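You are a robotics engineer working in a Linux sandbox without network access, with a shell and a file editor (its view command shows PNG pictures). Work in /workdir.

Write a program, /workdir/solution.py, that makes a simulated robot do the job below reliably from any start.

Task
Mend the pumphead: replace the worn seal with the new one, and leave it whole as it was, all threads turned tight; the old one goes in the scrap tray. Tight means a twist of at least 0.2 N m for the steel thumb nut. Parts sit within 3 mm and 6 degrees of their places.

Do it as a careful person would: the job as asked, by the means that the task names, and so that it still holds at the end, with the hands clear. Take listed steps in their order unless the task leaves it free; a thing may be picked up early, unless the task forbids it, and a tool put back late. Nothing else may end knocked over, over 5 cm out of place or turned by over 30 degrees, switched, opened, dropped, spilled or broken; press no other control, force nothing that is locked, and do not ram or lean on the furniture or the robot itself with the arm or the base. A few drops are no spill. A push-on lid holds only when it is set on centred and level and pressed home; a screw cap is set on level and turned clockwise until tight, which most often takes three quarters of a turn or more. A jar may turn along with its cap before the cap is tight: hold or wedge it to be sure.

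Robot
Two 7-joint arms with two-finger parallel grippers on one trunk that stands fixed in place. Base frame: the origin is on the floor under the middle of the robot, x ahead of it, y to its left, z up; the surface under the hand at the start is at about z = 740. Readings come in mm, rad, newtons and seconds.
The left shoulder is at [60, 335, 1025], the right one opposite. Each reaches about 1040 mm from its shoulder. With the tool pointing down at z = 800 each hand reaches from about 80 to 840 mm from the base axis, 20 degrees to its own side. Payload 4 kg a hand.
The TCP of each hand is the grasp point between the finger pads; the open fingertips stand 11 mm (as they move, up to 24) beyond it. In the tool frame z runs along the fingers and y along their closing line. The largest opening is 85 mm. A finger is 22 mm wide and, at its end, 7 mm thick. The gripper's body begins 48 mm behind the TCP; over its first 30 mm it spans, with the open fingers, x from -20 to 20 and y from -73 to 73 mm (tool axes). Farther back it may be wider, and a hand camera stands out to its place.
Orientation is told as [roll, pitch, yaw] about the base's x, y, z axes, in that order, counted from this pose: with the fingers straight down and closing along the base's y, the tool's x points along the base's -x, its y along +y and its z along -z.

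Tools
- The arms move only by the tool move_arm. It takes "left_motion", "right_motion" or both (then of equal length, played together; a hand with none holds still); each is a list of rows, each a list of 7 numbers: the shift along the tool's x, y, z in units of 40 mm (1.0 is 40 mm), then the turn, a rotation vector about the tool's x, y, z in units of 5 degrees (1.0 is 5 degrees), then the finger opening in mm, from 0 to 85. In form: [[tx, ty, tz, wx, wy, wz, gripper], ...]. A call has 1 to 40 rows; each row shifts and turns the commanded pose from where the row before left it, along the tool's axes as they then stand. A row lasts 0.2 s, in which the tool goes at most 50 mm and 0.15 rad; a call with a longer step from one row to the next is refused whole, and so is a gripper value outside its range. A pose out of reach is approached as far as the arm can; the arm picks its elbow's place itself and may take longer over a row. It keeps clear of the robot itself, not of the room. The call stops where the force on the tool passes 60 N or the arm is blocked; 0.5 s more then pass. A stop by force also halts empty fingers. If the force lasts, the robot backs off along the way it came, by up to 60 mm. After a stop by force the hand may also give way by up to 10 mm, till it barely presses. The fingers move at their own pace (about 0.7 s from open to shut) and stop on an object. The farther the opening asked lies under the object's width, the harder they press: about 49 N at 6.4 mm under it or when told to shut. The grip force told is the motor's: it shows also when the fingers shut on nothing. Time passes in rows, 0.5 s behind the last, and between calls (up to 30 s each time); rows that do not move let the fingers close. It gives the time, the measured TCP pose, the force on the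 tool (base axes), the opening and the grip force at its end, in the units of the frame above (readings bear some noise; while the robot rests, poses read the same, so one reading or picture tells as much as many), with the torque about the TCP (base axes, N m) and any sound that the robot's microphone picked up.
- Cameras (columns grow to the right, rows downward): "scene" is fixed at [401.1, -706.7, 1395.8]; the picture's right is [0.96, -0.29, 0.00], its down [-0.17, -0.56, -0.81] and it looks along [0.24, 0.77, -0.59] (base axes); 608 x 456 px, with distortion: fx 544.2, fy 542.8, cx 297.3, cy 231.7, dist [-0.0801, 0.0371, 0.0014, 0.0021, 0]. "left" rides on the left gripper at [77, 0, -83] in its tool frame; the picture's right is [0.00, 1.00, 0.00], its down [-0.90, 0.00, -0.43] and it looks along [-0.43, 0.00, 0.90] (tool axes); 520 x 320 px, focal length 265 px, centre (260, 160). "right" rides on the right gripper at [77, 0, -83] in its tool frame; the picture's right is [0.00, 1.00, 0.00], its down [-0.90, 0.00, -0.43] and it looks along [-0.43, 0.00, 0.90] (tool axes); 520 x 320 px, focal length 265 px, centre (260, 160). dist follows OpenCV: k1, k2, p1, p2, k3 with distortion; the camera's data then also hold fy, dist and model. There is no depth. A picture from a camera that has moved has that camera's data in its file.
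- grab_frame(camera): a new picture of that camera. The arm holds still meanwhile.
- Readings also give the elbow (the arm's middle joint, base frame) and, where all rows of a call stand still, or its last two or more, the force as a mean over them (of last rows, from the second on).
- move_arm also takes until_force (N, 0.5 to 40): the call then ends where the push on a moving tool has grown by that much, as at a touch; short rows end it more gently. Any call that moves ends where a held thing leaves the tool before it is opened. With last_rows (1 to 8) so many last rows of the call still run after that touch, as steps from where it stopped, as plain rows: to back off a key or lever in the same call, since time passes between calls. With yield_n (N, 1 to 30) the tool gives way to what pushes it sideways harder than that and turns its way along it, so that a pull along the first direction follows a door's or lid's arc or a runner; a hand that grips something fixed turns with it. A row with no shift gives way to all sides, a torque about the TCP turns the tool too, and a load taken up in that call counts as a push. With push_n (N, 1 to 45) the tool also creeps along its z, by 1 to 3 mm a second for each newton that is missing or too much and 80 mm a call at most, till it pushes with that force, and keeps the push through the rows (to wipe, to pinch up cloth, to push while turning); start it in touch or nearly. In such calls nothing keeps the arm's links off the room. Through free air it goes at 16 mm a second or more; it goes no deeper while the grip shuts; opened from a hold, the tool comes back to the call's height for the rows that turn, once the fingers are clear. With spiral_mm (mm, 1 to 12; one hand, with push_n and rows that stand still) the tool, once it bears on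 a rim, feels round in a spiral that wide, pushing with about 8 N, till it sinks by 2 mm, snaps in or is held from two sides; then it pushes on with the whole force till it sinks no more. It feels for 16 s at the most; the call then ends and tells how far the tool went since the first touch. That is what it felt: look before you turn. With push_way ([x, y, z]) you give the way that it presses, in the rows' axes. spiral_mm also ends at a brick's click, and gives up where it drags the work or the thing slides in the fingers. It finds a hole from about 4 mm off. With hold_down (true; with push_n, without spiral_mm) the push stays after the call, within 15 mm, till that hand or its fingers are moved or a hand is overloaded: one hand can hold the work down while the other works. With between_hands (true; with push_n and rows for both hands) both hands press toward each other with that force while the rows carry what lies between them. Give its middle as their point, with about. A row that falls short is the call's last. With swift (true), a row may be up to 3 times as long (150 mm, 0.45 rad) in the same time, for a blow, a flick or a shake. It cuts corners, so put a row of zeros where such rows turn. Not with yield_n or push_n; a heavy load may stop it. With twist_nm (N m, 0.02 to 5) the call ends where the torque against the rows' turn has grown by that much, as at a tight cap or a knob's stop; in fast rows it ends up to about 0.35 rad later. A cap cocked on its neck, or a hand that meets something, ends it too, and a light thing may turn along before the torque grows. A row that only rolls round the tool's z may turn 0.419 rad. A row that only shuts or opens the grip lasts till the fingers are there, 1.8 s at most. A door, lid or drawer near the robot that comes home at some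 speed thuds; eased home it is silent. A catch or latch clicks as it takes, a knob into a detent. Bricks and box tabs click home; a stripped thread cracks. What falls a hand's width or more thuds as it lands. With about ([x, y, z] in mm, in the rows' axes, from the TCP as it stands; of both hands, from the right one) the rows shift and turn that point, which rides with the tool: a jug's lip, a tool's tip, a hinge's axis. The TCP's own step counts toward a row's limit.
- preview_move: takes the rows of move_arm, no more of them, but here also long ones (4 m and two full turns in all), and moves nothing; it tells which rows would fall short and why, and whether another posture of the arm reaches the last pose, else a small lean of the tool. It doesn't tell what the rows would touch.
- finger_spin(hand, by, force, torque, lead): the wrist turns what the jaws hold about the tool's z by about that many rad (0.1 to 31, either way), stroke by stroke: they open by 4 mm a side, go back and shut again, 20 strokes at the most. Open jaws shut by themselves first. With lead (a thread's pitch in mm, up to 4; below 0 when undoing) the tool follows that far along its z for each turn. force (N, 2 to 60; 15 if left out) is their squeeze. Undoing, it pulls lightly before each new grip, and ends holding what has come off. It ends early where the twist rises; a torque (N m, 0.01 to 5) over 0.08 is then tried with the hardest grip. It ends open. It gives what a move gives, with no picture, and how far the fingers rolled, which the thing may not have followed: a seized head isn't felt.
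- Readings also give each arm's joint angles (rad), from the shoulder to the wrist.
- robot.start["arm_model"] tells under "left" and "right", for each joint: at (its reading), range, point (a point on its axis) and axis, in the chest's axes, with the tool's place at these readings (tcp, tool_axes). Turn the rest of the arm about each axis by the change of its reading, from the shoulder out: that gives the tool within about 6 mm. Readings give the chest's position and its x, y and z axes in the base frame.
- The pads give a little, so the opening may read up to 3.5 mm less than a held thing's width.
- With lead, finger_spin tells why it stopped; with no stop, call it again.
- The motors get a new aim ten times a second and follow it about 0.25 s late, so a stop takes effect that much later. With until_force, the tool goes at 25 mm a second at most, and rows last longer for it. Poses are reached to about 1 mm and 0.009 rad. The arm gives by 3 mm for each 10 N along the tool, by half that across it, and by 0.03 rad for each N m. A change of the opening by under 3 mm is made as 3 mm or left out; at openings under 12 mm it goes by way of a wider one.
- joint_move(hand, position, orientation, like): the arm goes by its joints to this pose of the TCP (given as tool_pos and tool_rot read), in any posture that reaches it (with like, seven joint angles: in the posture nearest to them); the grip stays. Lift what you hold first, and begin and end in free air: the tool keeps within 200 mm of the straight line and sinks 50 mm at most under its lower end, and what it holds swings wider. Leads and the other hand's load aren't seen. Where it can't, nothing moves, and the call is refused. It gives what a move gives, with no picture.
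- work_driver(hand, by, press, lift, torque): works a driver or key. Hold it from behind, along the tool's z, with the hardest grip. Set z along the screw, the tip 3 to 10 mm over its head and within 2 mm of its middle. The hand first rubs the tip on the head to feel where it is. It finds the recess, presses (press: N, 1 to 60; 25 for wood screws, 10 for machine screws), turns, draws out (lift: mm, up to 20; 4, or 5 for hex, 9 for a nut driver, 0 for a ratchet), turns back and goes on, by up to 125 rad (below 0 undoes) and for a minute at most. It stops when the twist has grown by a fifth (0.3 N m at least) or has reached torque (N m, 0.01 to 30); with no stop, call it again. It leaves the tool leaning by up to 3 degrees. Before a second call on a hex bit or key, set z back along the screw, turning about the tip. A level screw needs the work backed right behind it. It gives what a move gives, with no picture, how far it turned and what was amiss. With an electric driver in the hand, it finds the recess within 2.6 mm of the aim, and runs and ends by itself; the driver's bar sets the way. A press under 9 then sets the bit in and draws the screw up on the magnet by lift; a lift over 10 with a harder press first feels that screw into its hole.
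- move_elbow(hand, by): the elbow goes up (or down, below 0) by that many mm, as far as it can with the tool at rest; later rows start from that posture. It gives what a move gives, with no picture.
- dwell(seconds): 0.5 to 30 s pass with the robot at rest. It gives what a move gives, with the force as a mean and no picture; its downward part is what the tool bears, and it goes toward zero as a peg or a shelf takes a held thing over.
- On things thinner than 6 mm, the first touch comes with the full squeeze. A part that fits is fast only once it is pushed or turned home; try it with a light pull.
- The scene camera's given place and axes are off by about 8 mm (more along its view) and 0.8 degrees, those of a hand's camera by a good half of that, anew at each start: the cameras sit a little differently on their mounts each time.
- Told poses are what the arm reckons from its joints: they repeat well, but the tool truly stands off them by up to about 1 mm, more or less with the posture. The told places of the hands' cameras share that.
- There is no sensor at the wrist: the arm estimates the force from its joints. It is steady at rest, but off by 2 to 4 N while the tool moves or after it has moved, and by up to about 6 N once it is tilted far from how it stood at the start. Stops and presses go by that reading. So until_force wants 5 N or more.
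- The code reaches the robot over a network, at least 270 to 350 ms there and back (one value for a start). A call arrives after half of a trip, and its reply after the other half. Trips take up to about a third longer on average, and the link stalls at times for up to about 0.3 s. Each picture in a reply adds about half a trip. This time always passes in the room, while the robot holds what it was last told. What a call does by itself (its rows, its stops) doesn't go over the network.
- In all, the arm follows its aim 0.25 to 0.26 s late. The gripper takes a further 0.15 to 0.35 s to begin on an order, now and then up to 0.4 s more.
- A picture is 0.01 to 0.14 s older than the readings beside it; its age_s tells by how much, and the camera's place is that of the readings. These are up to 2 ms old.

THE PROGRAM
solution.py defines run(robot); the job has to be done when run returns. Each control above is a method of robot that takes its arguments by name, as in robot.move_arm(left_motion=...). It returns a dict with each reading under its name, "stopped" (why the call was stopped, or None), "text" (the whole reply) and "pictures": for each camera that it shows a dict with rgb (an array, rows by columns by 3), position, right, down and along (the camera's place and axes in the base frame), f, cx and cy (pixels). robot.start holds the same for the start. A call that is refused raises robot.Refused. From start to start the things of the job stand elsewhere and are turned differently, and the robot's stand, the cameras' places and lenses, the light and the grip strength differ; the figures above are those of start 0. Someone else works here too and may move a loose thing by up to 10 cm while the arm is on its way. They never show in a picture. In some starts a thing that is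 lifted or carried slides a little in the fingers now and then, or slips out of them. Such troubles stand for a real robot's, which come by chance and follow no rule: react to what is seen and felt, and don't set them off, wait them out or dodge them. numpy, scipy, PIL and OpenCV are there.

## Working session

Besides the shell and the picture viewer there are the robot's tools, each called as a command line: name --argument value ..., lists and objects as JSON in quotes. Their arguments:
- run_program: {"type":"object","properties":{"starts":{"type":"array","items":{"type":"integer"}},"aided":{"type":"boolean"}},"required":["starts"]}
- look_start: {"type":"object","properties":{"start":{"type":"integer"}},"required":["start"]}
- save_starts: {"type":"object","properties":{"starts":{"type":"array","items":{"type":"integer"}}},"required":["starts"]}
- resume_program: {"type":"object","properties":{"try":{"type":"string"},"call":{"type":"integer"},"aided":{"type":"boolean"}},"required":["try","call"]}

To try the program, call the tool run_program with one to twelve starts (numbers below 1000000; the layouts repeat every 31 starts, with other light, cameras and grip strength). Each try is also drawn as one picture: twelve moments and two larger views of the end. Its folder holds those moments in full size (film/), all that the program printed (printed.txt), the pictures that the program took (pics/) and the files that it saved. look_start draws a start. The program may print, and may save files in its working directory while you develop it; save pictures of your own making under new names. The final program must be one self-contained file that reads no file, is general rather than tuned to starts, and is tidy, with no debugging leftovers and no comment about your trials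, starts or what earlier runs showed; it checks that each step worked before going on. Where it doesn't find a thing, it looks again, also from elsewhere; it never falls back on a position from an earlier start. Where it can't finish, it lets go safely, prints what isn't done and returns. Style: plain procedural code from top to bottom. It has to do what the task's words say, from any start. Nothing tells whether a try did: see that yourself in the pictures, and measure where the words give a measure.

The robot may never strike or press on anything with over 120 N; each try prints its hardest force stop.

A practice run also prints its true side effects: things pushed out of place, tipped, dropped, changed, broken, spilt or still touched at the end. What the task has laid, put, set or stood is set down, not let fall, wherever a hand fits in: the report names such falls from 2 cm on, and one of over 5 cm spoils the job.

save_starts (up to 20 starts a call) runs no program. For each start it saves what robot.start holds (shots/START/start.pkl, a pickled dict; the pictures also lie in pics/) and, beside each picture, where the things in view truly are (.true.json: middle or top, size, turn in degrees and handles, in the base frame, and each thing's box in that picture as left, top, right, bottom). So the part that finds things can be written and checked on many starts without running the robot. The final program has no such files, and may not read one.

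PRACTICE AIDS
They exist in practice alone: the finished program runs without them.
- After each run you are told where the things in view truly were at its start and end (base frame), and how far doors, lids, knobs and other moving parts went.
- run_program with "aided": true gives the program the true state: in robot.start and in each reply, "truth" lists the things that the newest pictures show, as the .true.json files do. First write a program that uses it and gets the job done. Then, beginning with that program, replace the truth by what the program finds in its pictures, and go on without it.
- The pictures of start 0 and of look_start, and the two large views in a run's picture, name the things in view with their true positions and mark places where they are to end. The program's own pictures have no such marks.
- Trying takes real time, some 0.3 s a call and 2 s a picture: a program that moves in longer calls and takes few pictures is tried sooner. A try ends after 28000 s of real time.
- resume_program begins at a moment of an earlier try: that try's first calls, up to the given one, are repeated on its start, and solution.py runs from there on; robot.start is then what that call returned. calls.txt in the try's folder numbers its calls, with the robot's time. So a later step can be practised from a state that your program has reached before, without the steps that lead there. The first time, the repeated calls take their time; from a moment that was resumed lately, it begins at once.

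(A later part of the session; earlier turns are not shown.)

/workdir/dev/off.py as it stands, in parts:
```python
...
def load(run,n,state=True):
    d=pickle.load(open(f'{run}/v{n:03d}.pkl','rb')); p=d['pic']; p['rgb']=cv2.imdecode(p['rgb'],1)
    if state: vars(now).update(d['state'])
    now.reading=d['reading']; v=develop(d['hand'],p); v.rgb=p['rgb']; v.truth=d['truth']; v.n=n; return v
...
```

```bash
cd /workdir && sed -n 420,800p dev/main.py
```

```text
    pixels = pixels[pixels[:, 2] > np.log(70)]
    greenness = -pixels[:, 0] - pixels[:, 1]
    return np.median(pixels[greenness > np.percentile(greenness, 40)], 0)


def mount_camera(view, mount):
    """Corrects the told place of the camera by a shift and a turn along its own axes."""
    view.eye = view.told_eye + view.told_axes @ mount[:3]
    view.axes = view.told_axes @ Rotation.from_rotvec(mount[3:], degrees=True).as_matrix()


def project(view, points):
    local = (points - view.eye) @ view.axes
    return view.focal * local[..., :2] / np.maximum(local[..., 2:], 1.0) + view.middle


def sample(view, mask, points):
    """Reads a mask of the picture where these points show."""
    pixels = np.float32(project(view, points)).reshape(-1, points.shape[-2], 2)
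    return cv2.remap(np.uint8(mask), pixels, None, cv2.INTER_NEAREST) > 0


def develop(hand, picture):
    """Makes a view of a picture: its camera, what the fingers leave clear, its colours and its edges."""
    view = SimpleNamespace(
        hand=hand, focal=picture["f"], middle=np.array([picture["cx"], picture["cy"]]) - 0.5,
        told_eye=np.array(picture["position"], float),
        told_axes=np.array([picture["right"], picture["down"], picture["along"]], float).T)
    mount_camera(view, now.mount[hand])
    rgb = picture["rgb"]

    clear = np.ones(rgb.shape[:2], np.uint8)
    position, axes = measured(hand)
    for side in (1, -1):
        corners = project(view, position + finger_shape(min(85.0, opening_of(hand)), side) @ axes.T)
        cv2.fillConvexPoly(clear, cv2.convexHull(np.rint(corners).astype(np.int32)), 0)
    view.clear = cv2.erode(clear, np.ones((3, 3) if now.mount[hand].any() else (25, 25))) > 0

    red, blue, light = np.moveaxis(shades(rgb) - now.shade[hand], -1, 0)
    view.colour = {name: mask & view.clear for name, mask in {
        "table": (np.hypot(red, blue) < 0.06) & (light > -0.7),
        "board": (abs(red - 0.03) < 0.06) & (blue - red > 0.04) & (blue < 0.25) & (light < -0.25),
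        "yellow": (blue < -0.25) & (red > 0.05) & (red < -blue),
        "brown": (red > 0.17) & (red < 0.45) & (blue < -0.03) & (blue > -red) & (light < -0.5),
        "blue": (blue > 0.32) & (red < -0.1),
        "red": (red > 0.6) & (blue > -0.2)}.items()}

    large = cv2.resize(rgb, None, fx=2, fy=2, interpolation=cv2.INTER_CUBIC).astype(np.float32)
    log = np.log(cv2.GaussianBlur(large, (0, 0), 1.2) + 40)
    dx, dy = cv2.Sobel(log, cv2.CV_32F, 1, 0) / 4, cv2.Sobel(log, cv2.CV_32F, 0, 1) / 4
    xx, xy, yy = (dx * dx).sum(2), (dx * dy).sum(2), (dy * dy).sum(2)
    crest = cv2.dilate(np.sqrt(xx + yy), np.ones((7, 7))) + 0.08
    view.edges = np.dstack([xx, xy, yy, crest]) * np.kron(view.clear, np.ones((2, 2), np.float32))[..., None]
    return view


def look(hand):
    return develop(hand, now.robot.grab_frame(camera=hand)["pictures"][hand])


def match(views, edges, centres, axes):
    """Rates places of a model by the edges that the views show along it.

    The gain is for comparing places. The quality, from 0 to 1, is the share of edges found in the
    direction in which the fewest are found.
    """
    gain = found = wanted = 0
    for view in views:
        local = np.float32(edges.transpose(1, 0, 2))[:, None] @ np.float32(axes.transpose(0, 2, 1) @ view.axes)
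        point = local[0] + np.float32((centres - view.eye) @ view.axes)[:, None]
        ray = point / np.maximum(point[..., 2:], 1)
        shows = np.minimum(np.einsum("mni,mni->mn", local[2], ray), np.einsum("mni,mni->mn", local[3], ray)) < -0.1
        x, y = np.moveaxis(local[1, ..., :2] - ray[..., :2] * local[1, ..., 2:], -1, 0)
        x, y = (x, y) / (np.hypot(x, y) + 1e-6)
        pixel = np.float32((ray[..., :2] * view.focal + view.middle) * 2 + 0.5)
        xx, xy, yy, crest = np.moveaxis(cv2.remap(view.edges, pixel, None, cv2.INTER_LINEAR), -1, 0)
        along = xx * x * x + 2 * xy * x * y + yy * y * y
        edge = np.maximum(np.sqrt(np.maximum(xx + yy - along, 0)) - np.sqrt(np.maximum(along, 0)), 0)
        edge = (edge / (edge + 0.12) + 2 * edge / np.maximum(crest, 0.08)) / 3
        shows &= crest > 0
        gain = gain + ((edge - 0.15) * shows).mean(1) / len(views)
        ways = np.stack([x ** 4, y ** 4, (x + y) ** 4 / 4, (x - y) ** 4 / 4]) * shows
        found, wanted = found + (ways * edge).sum(2), wanted + ways.sum(2)
    return gain, (found / (wanted + len(edges) / 100)).min(0)


def fit(views, edges, place, spread, tries, shift_axes=LEVEL, turn_axes=LEVEL):
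    """Finds the place of a model that matches best, within a spread of three shifts and three turns."""
    spread = np.array(spread, float)
    size = np.linalg.norm(edges[:, 0], axis=1).max()
    step = np.minimum(spread, np.repeat([1.5, np.degrees(2 / size)], 3))
    step[:3] = np.maximum(step[:3], spread[:3] / 5)
    centres, axes = np.array(place[0], float)[None], place[1][None]
    for parents, children, width in [(1, tries, spread)] + [
            (max(3, min(tries // 100, 40) >> k), 24, step * 0.75 ** k) for k in range(10)]:
        centres, axes = (np.repeat(a[:parents], children, 0) for a in (centres, axes))
        noise = now.random.uniform(-1, 1, (len(centres), 6)) * width
        noise[::children] = 0
        centres = centres + noise[:, :3] @ shift_axes.T
        axes = Rotation.from_rotvec(noise[:, 3:] @ turn_axes.T, degrees=True).as_matrix() @ axes
        gain, quality = np.hstack([match(views, edges, centres[i:i + 500], axes[i:i + 500])
                                   for i in range(0, len(centres), 500)])
        best = np.arange(len(gain))
        if width is not spread:
            best = best[::children] + gain.reshape(-1, children).argmax(1)
        best = best[np.argsort(-gain[best])]
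        centres, axes, gain, quality = centres[best], axes[best], gain[best], quality[best]
    return SimpleNamespace(place=(centres[0], axes[0]), gain=gain[0], quality=quality[0])


def spots(view, colour):
    """Pixels at the middles of a colour's patches or, for bare steel, of compact things with edges."""
    if colour:
        patches = cv2.morphologyEx(np.uint8(view.colour[colour]), cv2.MORPH_CLOSE, np.ones((9, 9)))
        _, _, stats, middles = cv2.connectedComponentsWithStats(patches)
        order = np.argsort(-stats[1:, cv2.CC_STAT_AREA])
        return middles[1:][order][stats[1:, cv2.CC_STAT_AREA][order] >= 15]
    tensor = cv2.resize(view.edges[..., :3], None, fx=0.5, fy=0.5, interpolation=cv2.INTER_AREA)
    tensor = tensor / (tensor[..., :1] + tensor[..., 2:] + 0.02)
    sigma = 9 * view.focal / (view.eye[2] - now.table)
    xx, xy, yy = np.moveaxis(cv2.GaussianBlur(tensor, (0, 0), sigma), -1, 0)
    compact = (xx + yy) / 2 - np.hypot((xx - yy) / 2, xy)
    rows, columns = np.nonzero((compact == cv2.dilate(compact, np.ones((15, 15)))) & (compact > 0.03))
    return np.stack([columns, rows], 1)[np.argsort(-compact[rows, columns])]


def cast(view, pixels, height, rise):
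    """Follows the pixels' rays until they are only the rise above the relief."""
    rays = np.c_[(pixels - view.middle) / view.focal, np.ones(len(pixels))] @ view.axes.T
    levels = np.linspace(view.eye[2] - rise, now.table - 0.1, 300)
    points = view.eye + rays[:, None] * ((levels + rise - view.eye[2]) / rays[:, 2:])[..., None]
    return points[np.arange(len(pixels)), (height[cell_of(points)] >= levels).argmax(1)]


def candidates(name, view):
    """For each spot that might be the mark of a part, the points on its ray where the mark could be."""
    thing = PARTS[name]
    pixels, height = spots(view, thing.colour), relief(name)
    lows = cast(view, pixels, height, thing.size[2] / 2)
    highs = cast(view, pixels, cv2.dilate(height, disc(thing.size[0] / 2)), thing.size[2] / 2)
    return [np.linspace(low, high, int(np.linalg.norm(high - low) / 24 + 1.5)) for low, high in zip(lows, highs)
            if 280 < low[0] < 900 and abs(low[1]) < 540 and not now.tall[cell_of(low)]]


def has_colour(name, views, place):
    """Tells whether the views show the part's colour where its mark would be."""
    thing = PARTS[name]
    around = place[0] + place[1] @ thing.mark + block([-4] * 3, [4] * 3, 2) * (6 if name == "scrap tray" else 1)
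    shares = {colour: max(sample(view, view.colour[colour], around).mean() for view in views)
              for colour in ("yellow", "brown", "blue", "red")}
    return shares[thing.colour] > 0.1 if thing.colour else max(shares.values()) < 0.3


def is_other_part(name, centre):
    return any(other not in (name, "scrap tray") and np.linalg.norm(centre - place[0]) < 8
               for other, place in now.place.items())


def can_rest(name, place, slack):
    """Tells whether a part would touch something at this place without sinking into it."""
    points = place[0] + PARTS[name].body @ place[1].T
    height, cells = relief(name), cell_of(points)
    return ((points[:, 2] - cv2.erode(height, disc(10))[cells]).min() > -slack
            and (points[:, 2] - cv2.dilate(height, disc(6))[cells]).min() < slack + 6)


def best_of(name, views, fits, slack):
    """The fits that can be this part, the best first."""
    return sorted((found for found in fits if has_colour(name, views, found.place)
                   and not is_other_part(name, found.place[0]) and can_rest(name, found.place, slack)),
                  key=lambda found: -found.gain)


def identify(name, view, rays):
    """Fits a part on its way down onto its seat, and along each ray in the ways it can lie."""
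    thing = PARTS[name]
    fits = []
    if thing.seat:
        seat, axes = seat_of(name, view.hand)
        fits.append(fit([view], thing.edges, (seat + UP * 25, axes), (3, 3, 26, 0, 0, 3), 3000))
    edges = shifted(thing.edges, -thing.mark)
    slack = 15 if name == "scrap tray" else 7
    for point in [point for ray in rays for point in ray]:
        sight = Rotation.align_vectors([point - view.eye], [UP])[0].as_matrix()
        for tip in thing.tips:
            spin = 0 if thing.round and tip % 180 == 0 else 180
            found = fit([view], edges, (point, turn("x", tip)), (slack, slack, 14, 0, 0, spin),
                        (5000 if thing.round else 10000) if spin else 1000, sight)
            found.place = found.place[0] - found.place[1] @ thing.mark, found.place[1]
            fits.append(found)
    return best_of(name, [view], fits, 12)


def look_at(name, point, other_than=None):
    """Takes a close picture of a point with the nearer hand, from a side that has a clear sight of it."""
    hand = hand_for(point)
    yaws = np.arange(*yaw_range(hand, point), 10)
    poses = np.array([pose_at(point + UP * (65 + PARTS[name].size[0] / 2), yaw) for yaw in yaws])
    poses = pulled_into_reach(hand, poses)
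    poses = raised(poses, np.maximum(0, 12 - headroom(poses, hand_shape(60), relief(), 14)))
    poses = pulled_into_reach(hand, poses)
    axes = tool_axes(poses)
    eyes = poses[:, :3] + axes @ EYE
    distance = np.linalg.norm(point - eyes, axis=1)
    off_axis = np.arccos(((point - eyes) * (axes @ GAZE)).sum(1) / distance)
    height = relief(name)
    top = point + UP * PARTS[name].size[2] / 2
    hidden = [np.mean([not in_sight(eye, top + side, height) for side in block((-7, -7, 0), (7, 7, 0), 14)])
              for eye in eyes]
    cost = distance / 50 + 3 * off_axis + abs(yaws - pose_of(hand)[3]) / 200 + 6 * np.array(hidden)
    if other_than:
        cost += 5 * (np.linalg.norm(eyes - other_than.eye, axis=1) < 85)
    travel(hand, poses[cost.argmin()], 60)
    return look(hand)


def fits_near(name, view, point, radius):
    rays = [ray for ray in candidates(name, view) if np.linalg.norm(ray - point, axis=1).min() < radius]
    return identify(name, view, rays[:6])


def inspect(name, view, first):
    """Checks a fit against a second picture from another side. Tells if the part is really there."""
    thing = PARTS[name]
    views = [view, look_at(name, first.place[0], view)]
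    mark = first.place[0] + first.place[1] @ thing.mark
    guesses = [first] + [found for view in views for found in fits_near(name, view, mark, 22)[:3]]
    wobble = 20 if thing.round else 10
    fits = [fit(views, thing.edges, guess.place, (4, 4, 5, wobble, wobble, 4), 3000) for guess in guesses]
    if thing.round:
        centre = max(fits, key=lambda found: found.gain).place[0]
        fits.append(fit(views, thing.edges, (centre, LEVEL), (4, 4, 4, 180, 180, 180), 20000))
    fits = best_of(name, views, fits, 5)
    if not fits:
        return False
    found = fit(views, thing.edges, fits[0].place, (1, 1, 2, 4, 4, 2), 1000)
    centre, axes = found.place
    if name == "clamp bar" and axes[2, 2] < 0:
        axes = axes @ turn("x", 180)
    level = fit(views, thing.edges, (centre, turn("z", heading(axes[:, 0]))), (2, 2, 4, 0, 0, 2), 1000)
    found = level if axes[2, 2] > 0.95 and level.gain > 0.92 * found.gain else found
    if found.quality < 0.2 or found.gain < (0.1 if thing.colour else 0.13):
        return False
    now.place[name] = level.place if found is level else (centre, axes)
    now.sure.add(name)
    return True


def confirm(name, view):
    """Tells if a part that has not been disturbed is still where it was."""
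    thing = PARTS[name]
    found = fit([view], thing.edges, now.place[name], (4, 4, 0, 0, 0, 0 if thing.round else 5), 1000)
    if found.quality < (0.2 if is_seated(name) else 0.3) or not has_colour(name, [view], found.place):
        return False
    now.place[name] = found.place
    return True


def track_pump(view):
    """Follows the pump if a knock has shifted it."""
    centre, axes = now.pump[view.hand]
    still = fit([view], BASE_EDGES, (centre, axes), (0.3, 0.3, 0, 0, 0, 0.2), 50)
    moved = fit([view], BASE_EDGES, (centre, axes), (8, 8, 0, 0, 0, 6), 3000)
    if moved.quality > 0.2 and moved.gain > 1.25 * still.gain:
        seated = [name for name in now.place if is_seated(name)]
        shift, twist = moved.place[0] - centre, moved.place[1] @ axes.T
        now.pump = {hand: (centre + shift, twist @ axes) for hand, (centre, axes) in now.pump.items()}
        now.place.update({name: seat_of(name, view.hand) for name in seated})


def find(name):
    """Finds a part: where it is thought to be, else near there, else anywhere on the bench."""
    centre = now.place[name][0]
    view = look_at(name, centre)
    if np.linalg.norm((centre - now.pump[view.hand][0])[:2]) < 40:
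        track_pump(view)
    if name in now.sure and confirm(name, view):
        return
    fits = fits_near(name, view, centre, 130)
    if fits and fits[0].quality > 0.2 and inspect(name, view, fits[0]):
        return
    stations = [np.array([x, y, now.table + 180]) for x in (380, 540, 700) for y in (-390, -130, 130, 390)]
    stations.sort(key=lambda station: np.linalg.norm(station - centre))
    for station in [centre * [1, 1, 0] + UP * (now.table + 180)] + stations:
        hand = hand_for(station)
        for winding in (15, 195):
            yaw = heading(station - SHOULDER[hand]) + SIDE[hand] * winding
            travel(hand, pose_at(station, yaw), 85)
            wide, tried = look(hand), []
            for found in identify(name, wide, candidates(name, wide)[:12]):
                point = found.place[0]
                if found.quality > 0.2 and len(tried) < 2 and all(np.linalg.norm(point - t) > 30 for t in tried):
                    tried.append(point)
                    view = look_at(name, point)
                    if inspect(name, view, (fits_near(name, view, point, 50) + [found])[0]):
                        return
    raise Unfinished(f"the {name} was not found")


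# ---------------------------------------------------------------- getting to know the bench

def seat_of(name, hand):
    centre, axes = now.pump[hand]
    return centre + axes @ PARTS[name].seat, axes


def find_pump(views):
    """The pump is the blue patch round which its edges fit best; the leaflet only shows pictures of it."""
    flat = np.full(CELLS.shape[:2], now.table)
    fits = [fit([view], PUMP_EDGES, (point - UP * 92, LEVEL), (14, 14, 6, 0, 0, 90), 15000)
            for view in views for point in cast(view, spots(view, "blue")[:3], flat, 92)]
    best = max(fits, key=lambda found: found.quality, default=None)
    return best.place if best and best.quality > 0.24 else None


def survey():
    """Looks the bench over from high up with both hands, until the pump is found."""
    views = [develop(hand, now.robot.start["pictures"][hand]) for hand in SIDE]
    travel("right", REST["right"])
    for y, twist in ((150, 15), (20, 60), (300, 100)):
        fresh = []
        for hand in SIDE:
            for x in (670, 470):
                station = np.array([x, y * SIDE[hand], now.table + 235])
                travel(hand, pose_at(station, heading(station - SHOULDER[hand]) + SIDE[hand] * twist))
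                fresh.append(look(hand))
        views += fresh
        place = find_pump(fresh)
        if place:
            now.pump = {hand: (place[0] * [1, 1, 0] + UP * now.table, place[1]) for hand in SIDE}
            now.place = {name: seat_of(name, now.hand) for name in ("head block", "clamp bar") + NUTS}
            return views
    raise Unfinished("the pump was not found")


def circle_pump(hand, windings):
    """Takes pictures of the pump from all round."""
    centre = now.pump[hand][0]
    views = []
    for winding in windings:
        yaw = heading(centre - SHOULDER[hand]) + SIDE[hand] * winding
        travel(hand, pose_at(centre + UP * 160, yaw), 70)
        views.append(look(hand))
    return views


def feel_height():
    """Touches the top of a nut, which tells the height of the table."""
    hand = hand_for(now.pump[now.hand][0])
    nut = min((now.place[name][0] for name in NUTS), key=lambda at: np.linalg.norm(at - SHOULDER[hand]))
    pose = pose_at(nut + UP * (7.5 + finger_length(0)), pose_of(hand)[3])
    travel(hand, raised(pose, 15), 0)
    set_fingers(hand, 0)
    error = lower(hand, pose, past=15)
    if abs(error) > 12:
        raise Unfinished("the pump is not where it was seen")
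    glide(hand, raised(pose, 25))
    now.table += error
    now.pump = {hand: (centre + UP * error, axes) for hand, (centre, axes) in now.pump.items()}


def calibrate(hand, views):
    """Solves for the camera's mount and the pump's place from its screws and nuts. Tells if that worked."""
    height = relief()
    sightings = []
    for view in views:
        centre, axes = fit([view], PUMP_EDGES, now.pump[hand], (14, 14, 10, 0, 0, 3), 8000).place
        for edges, at in LANDMARKS:
            if edges is SCREW and not in_sight(view.eye, now.pump[hand][0] + now.pump[hand][1] @ at, height):
                continue
            found = fit([view], edges, (centre + axes @ at, LEVEL), (2, 2, 0, 0, 0, 0), 200)
            if found.quality > 0.35:
                at, seen = at + UP * edges[0, 0, 2], found.place[0] + UP * edges[0, 0, 2]
                sightings.append((view, at, project(view, seen)))
    if len(sightings) < 12:
        return False

    def pump_of(x):
        return now.pump[hand][0] + [x[6], x[7], 0], turn("z", x[8]) @ now.pump[hand][1]

    def misses(x):
```

```bash
cd /workdir && sed -n 800,1260p dev/main.py; cat dev/wrap.py; cat dev/mk.sh dev/sh.sh dev/mkres.py dev/ed.py
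```

```text
    def misses(x):
        centre, axes = pump_of(x)
        for view in views:
            mount_camera(view, x[:6])
        errors = [project(view, centre + axes @ at) - pixel for view, at, pixel in sightings]
        return np.r_[np.ravel(errors), x[:6] * [0.03, 0.03, 0.03, 0.3, 0.3, 0.3]]

    rough = least_squares(misses, np.zeros(9), loss="soft_l1").x
    best = least_squares(misses, rough, loss="cauchy", f_scale=0.4).x
    if np.median(abs(misses(best))) > 0.5:
        return False
    now.mount[hand], now.pump[hand] = best[:6], pump_of(best)
    return True


def face_inlet(views):
    """Turns the pump's x axis toward its blue inlet, away from the red outlet."""
    for _ in range(2):
        centre, axes = seat_of("head block", now.hand)
        port = centre + axes @ PARTS["head block"].mark + block([-3] * 3, [3] * 3, 2)
        blue, red = (sum(sample(view, view.colour[colour], port).sum() for view in views)
                     for colour in ("blue", "red"))
        if blue > red:
            return
        now.pump = {hand: (centre, axes @ turn("z", 180)) for hand, (centre, axes) in now.pump.items()}
    raise Unfinished("the ports of the head block were not seen")


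def learn_bench():
    """Finds the pump, calibrates both cameras, maps the bench and finds the tray and the new seal."""
    views = survey()
    near = hand_for(now.pump[now.hand][0])
    hands = sorted(SIDE, key=lambda hand: hand == near)
    close = {hand: circle_pump(hand, (30, 120, 210, 300)) for hand in hands}
    feel_height()
    for hand in hands:
        if not calibrate(hand, close[hand]):
            close[hand] += circle_pump(hand, (255, 165, 75))
            if not calibrate(hand, close[hand]):
                raise Unfinished(f"the {hand} camera could not be calibrated")
    views += close["left"] + close["right"]
    for view in views:
        mount_camera(view, now.mount[view.hand])
    face_inlet(close[near])
    now.place = {name: seat_of(name, near) for name in ("worn seal", "head block", "clamp bar") + NUTS}
    now.sure = set(now.place)

    map_bench(views)
    for name in ("scrap tray", "new seal"):
        fits = [found for view in views for found in identify(name, view, candidates(name, view)[:2])]
        best = max(fits, key=lambda found: found.gain, default=None)
        now.place[name] = (best.place[0] if best else np.array([500, 0, now.table + 5]),
                           best.place[1] if best and name == "scrap tray" else LEVEL)
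    find("scrap tray")
    find("new seal")


# ---------------------------------------------------------------- taking and putting

def all_poses(hand, points, yaws, tilts, cants=(0,)):
    """Every combination, with the yaws brought into the wrist's range."""
    poses = np.array([[*point, *angles] for point in points for angles in product(yaws, tilts, cants)], float)
    lowest = heading(poses[:, :3] - SHOULDER[hand]) + (-10 if hand == "left" else -350)
    poses[:, 3] = lowest + (poses[:, 3] - lowest) % 360
    return poses


def awkwardness(hand, poses, shape, height):
    """The cost of passing close to things, of tilting and turning, and of working out of reach."""
    narrow = sum(np.clip(-headroom(poses, shape, height, margin), 0, 3) for margin in (5, 9, 16)) / 6
    reachable = in_reach(hand, poses) & in_reach(hand, raised(poses, 25))
    return narrow + abs(poses[:, 4]) / 10 + abs(poses[:, 3] - pose_of(hand)[3]) / 500 + 1000 * ~reachable


def plan_grasp(name, hand):
    """The best way for a hand to take a part: its cost, the pose and how the part will be held."""
    thing = PARTS[name]
    centre, axes = seat_of(name, hand) if is_seated(name) else now.place[name]
    tip = 0
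    if not thing.round:
        tip = 90 * round(np.degrees(np.arctan2(axes[2, 1], axes[2, 2])) / 90)
        axes = axes @ turn("x", -tip)
        yaws = heading(axes[:, 1]) + np.array([90, 270])
    elif abs(axes[2, 2]) < 0.98:
        yaws = heading(axes[:, 2]) + np.array([0, 180])
    else:
        yaws = heading(now.pump[hand][1][:, 0]) + np.arange(0, 360, 10)
    width = thing.size[2 if tip % 180 else 1]
    length = finger_length(width)
    poses = np.tile(all_poses(hand, [centre], yaws, (0, 10, 20, 30, -10, -20, -30, -45)), (3, 1))
    tool = tool_axes(poses)
    aside = np.repeat([0, 5, -5], len(poses) // 3)
    poses[:, :3] -= tool[:, :, 2] * (length - thing.bite) + tool[:, :, 0] * aside[:, None]

    shape = np.vstack([hand_shape(width + CLEARANCE), finger_shape(width, 1), finger_shape(width, -1)])
    height = relief(name)
    rise = np.maximum(0, 1.5 - headroom(poses, shape, height, 2))
    poses = raised(poses, rise)
    offset = np.einsum("nij,ni->nj", tool, centre - poses[:, :3])
    lean = np.degrees(np.arctan2(-tool[:, :, 0] @ axes[:, 2], -tool[:, :, 2] @ axes[:, 2]))
    cost = (awkwardness(hand, poses, shape, height) + rise + abs(offset[:, 0]) / 4 + abs(lean) / 20
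            + abs(lean - lean.clip(*TILTS)) / 2 + 1000 * ((offset[:, 2] > length) | (abs(offset[:, 0]) > 7)))
    for failed in now.failed:
        cost += 2 * (np.linalg.norm(centre - failed[0]) < 8) * np.cos(np.radians(poses[:, 3] - failed[1])) ** 8
    best = cost.argmin()
    facing = 0 if thing.round or tool[best, :, 1] @ axes[:, 1] > 0 else 180
    return cost[best], poses[best], SimpleNamespace(name=name, width=width, offset=offset[best] * [1, 0, 1], lean=lean[best],
                                                    facing=facing, tip=tip)


def free_spots(name, hand, near):
    """Open places on the bare table, close to a point, where the part can be taken up again."""
    free = now.bare & (relief(name) < now.table + 1)
    room = cv2.distanceTransform(np.uint8(free), cv2.DIST_L2, 5) * CELL
    usable = (room > PARTS[name].size[0] / 2 + 34) & (CELLS[..., 0] > 370)
    goal = now.place["scrap tray"][0] if name == "worn seal" else seat_of(name, hand)[0]
    for user in (hand, hand_for(goal)):
        distance = np.linalg.norm(CELLS - SHOULDER[user][:2], axis=-1)
        usable &= (distance > 330) & (distance < 660)
    points = CELLS[::5, ::5][usable[::5, ::5]]
    points = points[np.argsort(np.linalg.norm(points - near[:2], axis=1))[:60:6]]
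    return np.c_[points, np.full(len(points), now.table)]


def plan_release(hand, hold, goal, near):
    """The pose at which a held part rests at its goal, or None if the hand cannot bring it there.

    Aside, a part that is not upright is turned toward upright as far as the hand can.
    """
    thing = PARTS[hold.name]
    yaws, cants = heading(now.pump[hand][1][:, 0]) + np.arange(0, 360, 15), [0]
    if goal == "seat":
        points, tilts = [seat_of(hold.name, hand)[0] + UP * THREAD * (hold.name in NUTS)], [hold.lean]
        if not thing.round:
            yaws = yaws[0] - hold.facing + np.array([0, 180] if hold.name == "clamp bar" else [0])
        if abs(hold.lean) > 15 or hold.tip:
            return None
    elif goal == "tray":
        centre, axes = now.place["scrap tray"]
        points = [centre + axes @ (x, y, -7) for x, y in ((0, 0), (20, 0), (-20, 0), (0, 12), (0, -12))]
        tilts = (0, 8, 16, 24, -8, -16, -24)
    else:
        points, tilts = free_spots(hold.name, hand, near), [np.clip(hold.lean, *TILTS)]
        if hold.tip:
            cants = [np.sign(hold.tip) * (57 if hold.facing else -57)]
        if not len(points):
            return None
    poses = all_poses(hand, points, yaws, tilts, cants)
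    tool = tool_axes(poses)
    cost = np.linalg.norm(poses[:, :2] - points[0][:2], axis=1) / 30
    poses[:, :3] -= tool @ hold.offset
    if goal != "seat":
        poses[:, 2] -= (tool[:, 2] @ (held_shape(hold) - hold.offset).T).min(1)

    shape = hand_shape(hold.width + CLEARANCE)
    height = relief(hold.name)
    rise = np.maximum(0, -headroom(poses, shape, height, 2))
    poses = raised(poses, rise)
    most = 3 if goal == "seat" else 19 if hold.tip else 8
    cost += awkwardness(hand, poses, shape, height) + rise + 1000 * (rise > most)
    return poses[cost.argmin()] if cost.min() < 1000 else None


def grasp(hand, width):
    """Shuts the fingers and checks by their opening that they have the part."""
    set_fingers(hand, 0)
    if not -4.5 < opening_of(hand) - width < 2.5:
        set_fingers(hand, width + CLEARANCE)
        raise Mishap("the fingers did not close on it")


def take(name, goal):
    plans = {hand: plan_grasp(name, hand) for hand in SIDE}
    costs = {hand: cost + 0.3 * (hand != now.hand) + 2 * (plan_release(hand, hold, goal, pose) is None)
             for hand, (cost, pose, hold) in plans.items()}
    hand = min(costs, key=costs.get)
    if costs[hand] >= 1000:
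        raise Unfinished(f"the {name} lies where the fingers cannot take it")
    _, pose, hold = plans[hand]
    now.failed.append((now.place[name][0], pose[3]))
    now.sure.discard(name)
    travel(hand, pose, hold.width + CLEARANCE)
    set_fingers(hand, hold.width + CLEARANCE)
    if lower(hand, pose) > 3:
        raise Mishap("the fingers landed on something")
    grasp(hand, hold.width)
    now.failed.pop()
    now.hold = hold


def measure_hold(view):
    """Finds how the part sits between the fingers now."""
    hold, edges = now.hold, PARTS[now.hold.name].edges
    position, axes = measured(view.hand)
    place = position + axes @ hold.offset, axes @ held_axes(hold)
    steady = fit([view], edges, place, (2.5, 1.5, 0, 0, 0, 0), 200, axes, axes)
    slid = fit([view], edges, place, (9, 1.5, 7, 0, 25, 0), 15000, axes, axes)
    found = slid if slid.gain > 1.2 * steady.gain else steady
    if found.quality > 0.2:
        hold.offset = axes.T @ (found.place[0] - position) * [1, 0, 1]
        hold.lean += Rotation.from_matrix(found.place[1] @ place[1].T).as_rotvec(degrees=True) @ axes[:, 1]


def push_home(hand, pose):
    """Lowers the held part onto the studs or the piston, feeling for the hole if it catches."""
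    if lower(hand, pose, past=6) > 3.5:
        play(hand, np.zeros((2, 6)), push_n=10, spiral_mm=4)
        pose = np.r_[measured(hand)[0][:2], pose[2:]]
        play(hand, np.tile([0, 0, -4, 0, 0, 0], (4, 1)))
        now.aim[hand] = measured(hand)
        if lower(hand, pose, past=6) > 3.5:
            raise Mishap("it did not go down onto its seat")
    if now.hold.name not in NUTS:
        lower(hand, pose, past=9, force=18 if now.hold.name == "new seal" else 8)


def put(goal):
    """Puts the held part on its seat, in the tray or aside. Tells if this hand could do that."""
    hand, name = now.hand, now.hold.name
    for checked in (False, True):
        pose = plan_release(hand, now.hold, goal, pose_of(hand))
        if pose is None:
            return False
        travel(hand, pose)
        if not checked:
            view = look(hand)
            measure_hold(view)
            if goal == "seat":
                track_pump(view)
    if goal == "seat":
        push_home(hand, pose)
    elif lower(hand, pose, past=0 if now.hold.tip else 10) > 8:
        now.bare[rectangle((pose[:3], LEVEL), 50, 50)] = False
        raise Mishap("something is in the way under it")

    hold, now.hold = now.hold, None
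    position, axes = measured(hand)
    centre = position + axes @ hold.offset
    centre[2] = {"aside": now.table, "tray": now.table + 4}.get(goal, 0) + PARTS[name].size[2] / 2
    now.place[name] = seat_of(name, hand) if goal == "seat" else (centre, turn("z", pose[3] + hold.facing))
    set_fingers(hand, hold.width + CLEARANCE)
    if hold.tip:
        play(hand, np.tile([0, 0, -5, 0, 0, 0], (8, 1)))
    elif abs(hold.lean - pose[4]) < 10:
        now.sure.add(name)
    if goal == "seat" and name in NUTS:
        screw_on(hand, name)
    return True


# ---------------------------------------------------------------- the thumb nuts

def grip_nut(hand, name, risen, yaw):
    """Opens the fingers, swings round to a yaw and grips a nut that stands some way up its stud."""
    pose = pose_at(seat_of(name, hand)[0] + UP * (risen + 20.5), yaw)
    set_fingers(hand, NUT_WIDTH + CLEARANCE)
    glide(hand, pose_at(pose, pose_of(hand)[3]))
    roll(hand, yaw)
    glide(hand, pose)
    grasp(hand, NUT_WIDTH)


def unscrew(name):
    """Turns a nut off its stud stroke by stroke, until it follows a light pull."""
    hand = hand_for(now.place[name][0])
    centre = seat_of(name, hand)[0]
    first, last = yaw_range(hand, centre)
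    pose = pose_at(centre + UP * 21, first)
    travel(hand, pose, NUT_WIDTH + CLEARANCE)
    if lower(hand, pose) > 3:
        raise Mishap("the fingers landed on something")
    now.tight.discard(name)
    now.sure.discard(name)
    risen, stroke = 0.0, PITCH * (last - first) / 360
    for _ in range(16):
        grip_nut(hand, name, risen, first)
        roll(hand, last, stroke)
        risen = min(risen + stroke, THREAD)
        if risen > THREAD - 2:
            before, pose = measured(hand)[0][2], pose_of(hand)
            follow(hand, between(pose, raised(pose, 4.5), 1.5))
            if measured(hand)[0][2] - before > 2.5:
                now.hold = SimpleNamespace(name=name, width=NUT_WIDTH, offset=UP * 20.5, lean=0.0, facing=0, tip=0)
                return
            follow(hand, [pose])
    set_fingers(hand, NUT_WIDTH + CLEARANCE)
    raise Unfinished(f"the {name} does not come off")


def screw_on(hand, name):
    """Turns a nut down stroke by stroke, until it resists the twist right after three fresh grips."""
    last, first = yaw_range(hand, seat_of(name, hand)[0])
    risen, firm = THREAD, 0
    for _ in range(30):
        grip_nut(hand, name, risen, first)
        if risen > THREAD - 1.5:
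            follow(hand, [raised(pose_of(hand), -2)])
        stopped = roll(hand, last, -PITCH * (first - last) / 360, twist_nm=TWIST)
        yaw = pose_of(hand)[3]
        if stopped:
            roll(hand, max(last, yaw - 40))
        risen = max(0.0, risen - PITCH * (first - pose_of(hand)[3]) / 360)
        firm = firm + 1 if stopped and first - yaw < 25 else 0
        if firm == 3:
            break
    set_fingers(hand, NUT_WIDTH + CLEARANCE)
    if firm < 3 or risen > 2:
        raise Mishap("it did not run down its stud and tighten")
    now.tight.add(name)


# ---------------------------------------------------------------- the job

def is_seated(name):
    centre, axes = now.place[name]
    if not PARTS[name].seat:
        return False
    seat, pump = seat_of(name, hand_for(centre))
    return (np.linalg.norm(centre - seat) < 3 and axes[2, 2] > 0.99
            and (name != "head block" or axes[:, 0] @ pump[:, 0] > 0))


def has_arrived(name, goal):
    centre = now.place[name][0]
    if goal == "seat":
        return is_seated(name) and (name not in NUTS or name in now.tight)
    if goal == "tray":
        middle, axes = now.place["scrap tray"]
        return (abs(axes.T @ (centre - middle)) < (52, 37, 8)).all()
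    return centre[2] < now.table + 40


def is_on_stud(name):
    centre = now.place[name][0]
    return name in NUTS and (abs(centre - seat_of(name, hand_for(centre))[0]) < (4, 4, THREAD + 3)).all()


def bring(name, goal):
    """Takes a part to its goal ("aside", "tray" or "seat"), again if need be, until it is seen there."""
    for _ in range(14):
        try:
            if now.hold:
                put("aside")
            if goal == "tray":
                find("scrap tray")
            find(name)
            if has_arrived(name, goal):
                return
            if is_on_stud(name):
                unscrew(name)
            else:
                take(name, goal)
            if not put(goal) and not put("aside"):
                raise Unfinished(f"there is no room for the {name}")
        except Mishap as mishap:
            print(f"The {name}: {mishap}.")
    raise Unfinished(f"the {name} could not be brought to its place")


def withdraw():
    """Sets down what is still held and takes the hand away."""
    for _ in range(3):
        try:
            if now.hold and not put("aside"):
                lower(now.hand, pose_of(now.hand), past=now.aim[now.hand][0][2] - now.table)
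                now.hold = None
                set_fingers(now.hand, 50)
            travel(now.hand, REST[now.hand], 85)
            return
        except (Mishap, now.robot.Refused) as mishap:
            print(f"While withdrawing: {mishap}.")


def begin(robot):
    now.robot, now.reading = robot, robot.start
    now.random = np.random.default_rng(0)
    now.hand, now.hold = "right", None
    now.aim = {hand: measured(hand) for hand in SIDE}
    now.grip = {hand: 85 for hand in SIDE}
    now.mount = {hand: np.zeros(6) for hand in SIDE}
    now.shade = {hand: table_shade(robot.start["pictures"][hand]["rgb"]) for hand in SIDE}
    now.table, now.ground = 740.0, np.zeros(CELLS.shape[:2], np.float32)
    now.pump, now.place, now.failed, now.tight, now.sure = {}, {}, [], set(), set()


def run(robot):
    steps = [("inlet nut", "aside"), ("outlet nut", "aside"), ("clamp bar", "aside"), ("head block", "aside"),
             ("worn seal", "tray"), ("new seal", "seat"), ("head block", "seat"), ("clamp bar", "seat"),
             ("outlet nut", "seat"), ("inlet nut", "seat")]
    begin(robot)
    try:
        learn_bench()
        while steps:
            bring(*steps[0])
            steps.pop(0)
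        print("The seal is replaced, the nuts are tight and the worn seal lies in the scrap tray.")
    except (Unfinished, Mishap, robot.Refused) as trouble:
        print(f"Stopped: {trouble}. Not done: " + ", ".join(f"{name} ({goal})" for name, goal in steps) + ".")
    withdraw()


# ======== development wrapper (not part of the final program) ========
import pickle as _pk, time as _tm, traceback as _tb
np.set_printoptions(precision=1, suppress=True, linewidth=200)
_D = SimpleNamespace(n=0, pic=0, truth={}, depth=0)
def _state():
    return {k: v for k, v in vars(now).items() if k not in ('robot', 'reading', 'random')}
class _Robot:
    def __init__(s, r):
        s.r = r; s.start = r.start; s.Refused = r.Refused; s.note(r.start)
    def note(s, r):
        if r.get('truth'):
            names = {o['name'] for o in r['truth']}
            for n in names: _D.truth[n] = [o for o in r['truth'] if o['name'] == n]
            _D.last = names
    def move_arm(s, **k):
        r = s.r.move_arm(**k); _D.n += 1
        h = 'left' if 'left_motion' in k else 'right'
        opt = {a: b for a, b in k.items() if not a.endswith('_motion')}
        ex = [l for l in r['text'].split('\n') if not l.startswith(('left_', 'right_', 'chest', 'clock', 'left joints', 'right joints', 'stopped in row')) and l.strip()]
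        print(f"   [{_D.n}] {r['clock']:.0f}s {h[0]} n={len(k[h+'_motion'])} p={np.array(r[h+'_tool_pos'])} r={np.degrees(r[h+'_tool_rot'])} j7={r[h+'_joint angles'][6]:.2f} F={np.array(r[h+'_contact_force'])} Tz={r[h+'_torque'][2]} o={r[h+'_opening']} g={r[h+'_grip_force']} {opt or ''} {'STOP '+r['stopped'][:70] if r['stopped'] else ''} {str(ex)[:200] if ex else ''}")
        return r
    def grab_frame(s, camera):
        r = s.r.grab_frame(camera=camera); _D.n += 1; s.note(r)
        p = dict(r['pictures'][camera]); p['rgb'] = cv2.imencode('.png', p['rgb'])[1]
        st = _state(); st.pop('ground', None); st.pop('tall', None); st.pop('bare', None)
        _pk.dump({'pic': p, 'hand': camera, 'reading': {k: v for k, v in now.reading.items() if k not in ('pictures', 'truth')}, 'truth': r.get('truth'), 'state': st}, open(f'v{_D.n:03d}.pkl', 'wb'))
        print(f"   [{_D.n}] picture {camera}")
        return r
_TN = {'inlet nut': 'steel thumb nut', 'outlet nut': 'steel thumb nut', 'head block': 'steel head block', 'new seal': 'seal', 'scrap tray': 'scrap tray'}
def _true(name, c):
    n = _TN.get(name, name); os = _D.truth.get(n, [])
    if not os: return ''
    o = min(os, key=lambda o: np.linalg.norm(np.array(o.get('centre', o.get('top'))) - c))
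    t = np.array(o.get('centre', o.get('top')))
    return f"TRUE {t} yaw {o.get('yaw')} tilt {o.get('tilt')} err {c - t}" + ('' if n in _D.last else ' (stale)')
def _trace(fn, show):
    f = globals()[fn]
    def g(*a, **k):
        t = _tm.process_time()
        r = f(*a, **k)
        try:
            m = show(r, *a, **k)
            if m: print(f"  {fn}: {m} ({_tm.process_time()-t:.1f}s cpu)")
        except Exception: _tb.print_exc()
        return r
    globals()[fn] = g
def _pl(p): return f"{p[0]} yaw {heading(p[1][:,0]):.1f} tilt {np.degrees(np.arccos(np.clip(p[1][2,2],-1,1))):.0f}/{heading(p[1][:,2]):.0f}"
_trace('find', lambda r, n: f"{n} {_pl(now.place[n])} {_true(n, now.place[n][0])}")
_trace('fit', lambda r, v, e, p, s, t, *a: ((t == 1000 and len(a) == 0) or len(a) == 2 or e is PUMP_EDGES or e is BASE_EDGES) and f"spread {s} q={r.quality:.2f} g={r.gain:.3f} {_pl(r.place)}")
_trace('identify', lambda r, n, v, p: len(p) and f"{n} points {len(p)} " + '; '.join(f"q={f.quality:.2f} g={f.gain:.3f} {_pl(f.place)}" for f in r[:3]))
_trace('inspect', lambda r, n, v, f: f"{n} {r} from {_pl(f.place)}")
_trace('calibrate', lambda r, h, v: f"{h} {r} mount {np.round(now.mount[h],2).tolist()} pump {_pl(now.pump[h])} table {now.table:.1f}")
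_trace('plan_grasp', lambda r, n, h: f"{n} {h} cost {r[0]:.2f} pose {r[1]} off {r[2].offset} lean {r[2].lean:.0f} facing {r[2].facing} tip {r[2].tip}")
_trace('plan_release', lambda r, h, hold, g, near: f"{hold.name} {h} {g} {r}")
_trace('measure_hold', lambda r, v: f"{now.hold.name} off {now.hold.offset} lean {now.hold.lean:.1f} {_true(now.hold.name, measured(v.hand)[0] + measured(v.hand)[1] @ now.hold.offset)}")
_trace('track_pump', lambda r, v: f"{_pl(now.pump[v.hand])} TRUE {[(o['centre'], o['yaw']) for o in _D.truth.get('wash housing', [])]}")
_trace('lower', lambda r, *a, **k: f"{r:.1f}")
_bring = bring
def bring(name, goal):
    print(f"== {name} -> {goal} at call {_D.n}, {now.reading['clock']:.0f}s")
    _pk.dump(_state(), open(f'state{_D.n:03d}.pkl', 'wb'))
    return _bring(name, goal)
_map = map_bench
def map_bench(views):
    _map(views)
    h = relief() - now.table
    im = np.dstack([np.clip(h * 10, 0, 255), now.bare * 120, np.clip(h, 0, 255)]).astype(np.uint8)
    cv2.imwrite('map.png', im[::-1, ::-1])
_run = run
def run(robot):
    _pk.dump({k: v for k, v in robot.start.items()}, open('start.pkl', 'wb'))
    try: (_resume if '_resume' in globals() else _run)(_Robot(robot))
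    except Exception: print(_tb.format_exc())
    print(' ' * 3000 + '.')
#!/bin/bash
cd /workdir && cat dev/main.py dev/wrap.py $1 > solution.py && python -m py_compile solution.py && echo built
#!/bin/bash
grep -E '^(==|The|Stop|While|Trace|[A-Za-z]*Error|  find:|  measure_hold|  inspect|  track_pump)' $1/printed.txt | cut -c1-${2:-190} | sed 's/ ([0-9.]*s cpu)//'
# usage: mkres.py run call 'python statements'  -> builds solution.py that resumes with the saved state
import sys,pickle,base64,zlib,subprocess
run,call,body=sys.argv[1],int(sys.argv[2]),sys.argv[3]
blob=base64.b64encode(zlib.compress(open(f'/workdir/runs/{run}/state{call:03d}.pkl','rb').read())).decode()
open('/tmp/res.py','w').write(f'''
import base64 as _b, zlib as _z
_STEPS=[("inlet nut", "aside"), ("outlet nut", "aside"), ("clamp bar", "aside"), ("head block", "aside"), ("worn seal", "tray"), ("new seal", "seat"), ("head block", "seat"), ("clamp bar", "seat"), ("outlet nut", "seat"), ("inlet nut", "seat")]
def _resume(robot):
    vars(now).update(_pk.loads(_z.decompress(_b.b64decode("{blob}"))))
    now.robot, now.reading, now.random = robot, robot.start, np.random.default_rng(1)
    _D.n = {call}; _D.last = set()
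'''+''.join('    '+l+'\n' for l in body.split('\n')))
subprocess.run(['/workdir/dev/mk.sh','/tmp/res.py'])
class Ed:
    def __init__(s,f='main.py'): s.f=f; s.s=open(f).read()
    def rep(s,a,b):
        assert s.s.count(a)==1,(s.s.count(a),a)
        s.s=s.s.replace(a,b)
    def all(s,a,b):
        assert a in s.s,a
        s.s=s.s.replace(a,b)
    def sub(s,start,end,new):
        i=s.s.index(start); j=s.s.index(end,i); s.s=s.s[:i]+new+s.s[j:]
    def save(s): open(s.f,'w').write(s.s)
```

```bash
cd /workdir && ls runs | tail -30; d=$(ls -d runs/021*_2 runs/021*2 2>/dev/null | head -3); echo $d; ls runs/021* -d
```

```text
011_start0
012_start0
013_start0
014_start0
015_start0
016_start17
016_start19
017_start0
017_start22
017_start9
018_start0
018_start22
018_start9
019_start0
019_start17
019_start22
019_start9
020_start9
021_start0
021_start1
021_start10
021_start13
021_start17
021_start19
021_start2
021_start22
021_start25
021_start3
021_start4
021_start6
runs/021_start2 runs/021_start22
runs/021_start0
runs/021_start1
runs/021_start10
runs/021_start13
runs/021_start17
runs/021_start19
runs/021_start2
runs/021_start22
runs/021_start25
runs/021_start3
runs/021_start4
runs/021_start6
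```

```bash
cd /workdir && cut -c1-330 runs/021_start2/printed.txt | tail -32; cat runs/021_start2/calls.txt | tail -12 | cut -c1-250
```

```text
   [11] picture right
  fit: spread (14, 14, 6, 0, 0, 90) q=0.15 g=0.068 [692.2 -84.8 739.4] yaw -89.5 tilt 0/0 (1.3s cpu)
  fit: spread (14, 14, 6, 0, 0, 90) q=0.14 g=0.060 [692.3 -45.9 737.8] yaw -89.9 tilt 0/0 (1.2s cpu)
  fit: spread (14, 14, 6, 0, 0, 90) q=0.35 g=0.225 [686.8 -97.2 742.5] yaw -89.8 tilt 0/0 (1.3s cpu)
  fit: spread (14, 14, 6, 0, 0, 90) q=0.04 g=0.010 [ 802.3 -233.6  734.1] yaw -86.4 tilt 0/0 (1.3s cpu)
  fit: spread (14, 14, 6, 0, 0, 90) q=0.13 g=0.021 [671.4 -52.3 739.9] yaw -48.7 tilt 0/0 (1.3s cpu)
  fit: spread (14, 14, 6, 0, 0, 90) q=0.34 g=0.190 [685.2 -98.3 745.7] yaw -90.2 tilt 0/0 (1.3s cpu)
   [12] 29s r n=10 p=[ 379.8 -429.8 1050.8] r=[  0.1   0.2 -60. ] j7=1.52 F=[ 1.4  1.7 -0.5] Tz=-0.04 o=85.2 g=0.0   
   [13] 34s l n=18 p=[645.4 -69.4 898.3] r=[ 0.3  0.1 -4.3] j7=2.58 F=[ 0.3  1.6 -0.5] Tz=-0.03 o=70.3 g=0.0   
   [14] picture left
   [15] 38s l n=13 p=[645.2 -69.5 898. ] r=[ 0.   0.  85.7] j7=1.02 F=[0.  0.5 1.8] Tz=-0.07 o=70.3 g=0.0   
   [16] picture left
   [17] 42s l n=13 p=[645.6 -70.2 898.5] r=[ -0.1   0.  175.6] j7=-0.54 F=[ 0.9  1.2 -0.1] Tz=0.06 o=70.3 g=0.0   
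   [18] picture left
   [19] 46s l n=13 p=[645.2 -70.3 897.5] r=[ -0.2   0.2 -94.3] j7=-2.11 F=[-0.1  1.4 -0.4] Tz=-0.05 o=70.3 g=0.1   
   [20] picture left
   [21] 54s l n=30 p=[ 380.7  430.3 1048. ] r=[-0.5  0.1 59.8] j7=1.94 F=[ 0.2  0.4 -0.1] Tz=-0.01 o=70.3 g=0.1   
   [22] 58s r n=14 p=[ 664.2 -120.2  909.4] r=[  0.    0.3 -13.4] j7=2.09 F=[-1.6 -0.9 -0.2] Tz=0.05 o=70.3 g=0.1   ['right hand out of reach, approached as far as the arm can: row 14 (row 14: joint 1 at its end (1 is at the shoulder); short by 34.0 mm and 0.07 rad)']
   [23] picture right
   [24] 62s r n=13 p=[ 681.6 -119.8  906.3] r=[  1.6   1.3 -75.4] j7=1.03 F=[ 1.   0.4 -1.1] Tz=0.1 o=70.3 g=0.0   
   [25] picture right
   [26] 64s r n=14 p=[ 682.7 -120.1  905.7] r=[   1.1    1.8 -100.3] j7=0.59 F=[ 0.  -1.  -0.6] Tz=-0.09 o=70.3 g=0.1   ['right hand out of reach, approached as far as the arm can: row 4 (row 4: joint 1 at its end (1 is at the shoulder); short by 3.0 mm and 0.052 rad)']
   [27] picture right
   [28] 66s r n=26 p=[ 683.  -120.8  905.1] r=[   1.1    1.8 -110.7] j7=0.43 F=[ 0.1  0.1 -0.3] Tz=0.0 o=70.3 g=0.1   ['right hand out of reach, approached as far as the arm can: row 2 (row 2: joint 1 at its end (1 is at the shoulder); short by 2.0 mm and 0.052 rad)']
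   [29] picture right
   [30] 68s r n=1 p=[ 683.9 -121.6  903.6] r=[   1.     1.8 -111.1] j7=0.42 F=[-0.4  1.  -0.3] Tz=0.03 o=0.0 g=36.2   ['right hand out of reach, approached as far as the arm can: row 1 (row 1: joint 1 at its end (1 is at the shoulder); short by 14.0 mm and 0.035 rad)']
   [31] 69s r n=2 p=[ 684.  -121.6  903.6] r=[   1.     1.8 -111. ] j7=0.42 F=[-0.4  1.1 -0.2] Tz=0.03 o=0.0 g=35.9   
   [32] 72s r n=18 p=[ 685.3 -122.6  888.4] r=[   0.8    1.4 -111. ] j7=0.42 F=[ 0.8  0.1 -1.5] Tz=0.13 o=0.0 g=35.8 {'until_force': 7.0}  ['right hand out of reach, approached as far as the arm can: row 7 (row 7: joint 1 at its end (1 is at the shoulder); short by 3.0 mm and 0.0 rad)']
  lower: 14.4 (0.0s cpu)
Stopped: the pump is not where it was seen. Not done: inlet nut (aside), outlet nut (aside), clamp bar (aside), head block (aside), worn seal (tray), new seal (seat), head block (seat), clamp bar (seat), outlet nut (seat), inlet nut (seat).
   [33] 75s r n=14 p=[ 378.3 -429.2 1050.7] r=[  0.3   0.1 -60.2] j7=1.33 F=[ 2.6 -0.3 -1.7] Tz=0.16 o=85.2 g=0.0   
                                                                                                                                                                                                                                                                                                                                          
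22 57.6 s move_arm
23 58.0 s grab_frame
24 61.7 s move_arm
25 62.0 s grab_frame
26 63.9 s move_arm
27 64.2 s grab_frame
28 65.7 s move_arm
29 66.1 s grab_frame
30 67.9 s move_arm
31 69.2 s move_arm
32 71.5 s move_arm
33 75.2 s move_arm
```

```bash
cd /workdir && python - <<'E'
import pickle,numpy as np
s=pickle.load(open('runs/021_start2/start.pkl','rb'))
import pprint
pprint.pprint(s['arm_model'],width=200)
print([k for k in s])
E
grep -n "plan_grasp\|Stopped\|find: new" runs/021_start22/printed.txt | tail -8 | cut -c1-250
```

```text
{'left': {'at': [0.08186, 0.52011, -0.49777, 1.2987, 0.24417, 1.38056, 2.57209],
          'axis': [[0.0, 0.0, -1.0], [0.0818, 0.9966, 0.0], [0.4954, -0.0407, 0.8677], [0.4848, 0.8418, -0.2373], [0.8275, -0.5294, -0.1874], [0.5389, 0.8424, 0.0001], [0.0015, -0.0008, -1.0]],
          'point': [[60.0, 330.0, -128.4], [60.4, 335.4, 0.0], [165.2, 333.2, 182.6], [266.3, 319.2, 366.6], [435.7, 203.5, 329.1], [523.2, 147.3, 309.2], [523.4, 147.0, 141.8]],
          'range': [[-3.05433, 3.05433], [-2.19911, 2.19911], [-3.05433, 3.05433], [0.03491, 2.53073], [-3.05433, 3.05433], [-2.04204, 2.04204], [-3.05433, 3.05433]],
          'slides': [False, False, False, False, False, False, False],
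          'tcp': [523.6, 146.9, -0.3],
          'tool_axes': [[-1.0, -0.0003, -0.0015], [-0.0003, 1.0, -0.0008], [0.0015, -0.0008, -1.0]]},
 'right': {'at': [2.27451, -0.5777, 1.28666, 1.5598, 0.56077, 1.73241, 2.20243],
           'axis': [[0.0, 0.0, 1.0], [-0.7624, -0.6471, 0.0], [-0.3534, 0.4163, -0.8378], [-0.7342, 0.4316, 0.5241], [-0.5836, -0.7956, -0.1623], [-0.8062, 0.5916, -0.0007], [-0.0015, -0.0007, 1.0]],
           'point': [[60.0, -330.0, -128.4], [64.1, -326.5, 0.0], [143.3, -410.0, 176.2], [213.0, -494.8, 355.8], [329.9, -326.2, 393.0], [391.6, -241.8, 410.2], [391.7, -241.6, 242.8]],
           'range': [[-3.05433, 3.05433], [-2.19911, 2.19911], [-3.05433, 3.05433], [0.03491, 2.53073], [-3.05433, 3.05433], [-2.04204, 2.04204], [-3.05433, 3.05433]],
           'slides': [False, False, False, False, False, False, False],
           'tcp': [391.9, -241.5, 100.7],
           'tool_axes': [[-1.0, 0.0013, -0.0015], [0.0013, 1.0, 0.0008], [0.0015, 0.0007, -1.0]]}}
['stopped', 'text', 'clock', 'left_tool_pos', 'left_tool_rot', 'left_contact_force', 'left_torque', 'left_opening', 'left_grip_force', 'left_joint angles', 'left_elbow', 'right_tool_pos', 'right_tool_rot', 'right_contact_force', 'right_torque', 'right_opening', 'right_grip_force', 'right_joint angles', 'right_elbow', 'chest position', 'chest axes', 'truth', 'pictures', 'arm_model']
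295:  plan_grasp: head block left cost 4.06 pose [688.4 -94.2 827.   90.4 -20.    0. ] off [-0.  -0.  17.1] lean -20 facing 0 tip 0 (0.0s cpu)
296:  plan_grasp: head block right cost 1.00 pose [688.2 -99.4 828.  -90.2   0.    0. ] off [ 0.   0.  17.1] lean 0 facing 180 tip 0 (0.0s cpu)
336:  plan_grasp: worn seal left cost 7.14 pose [688.4 -97.5 831.9  90.4 -20.    0. ] off [-5.6  0.  23. ] lean -20 facing 0 tip 0 (0.3s cpu)
337:  plan_grasp: worn seal right cost 1.06 pose [688.2 -99.4 829.8 -80.2   0.    0. ] off [ 0.   0.  21.4] lean 0 facing 0 tip 0 (0.3s cpu)
373:  find: new seal [610.3 198.4 748.4] yaw -168.3 tilt 38/91 TRUE [610. 199. 749.] yaw -178.0 tilt 41 err [ 0.3 -0.6 -0.6] (0.2s cpu)
374:  plan_grasp: new seal left cost 1006.07 pose [610.3 198.4 773.6 271.1   0.    0. ] off [ 0.   0.  25.1] lean -38 facing 0 tip 0 (0.0s cpu)
375:  plan_grasp: new seal right cost 1010.76 pose [610.4 194.7 775.1 -88.9 -10.    0. ] off [-1.   0.  26.9] lean -48 facing 0 tip 0 (0.0s cpu)
378:Stopped: the new seal lies where the fingers cannot take it. Not done: new seal (seat), head block (seat), clamp bar (seat), outlet nut (seat), inlet nut (seat).
```

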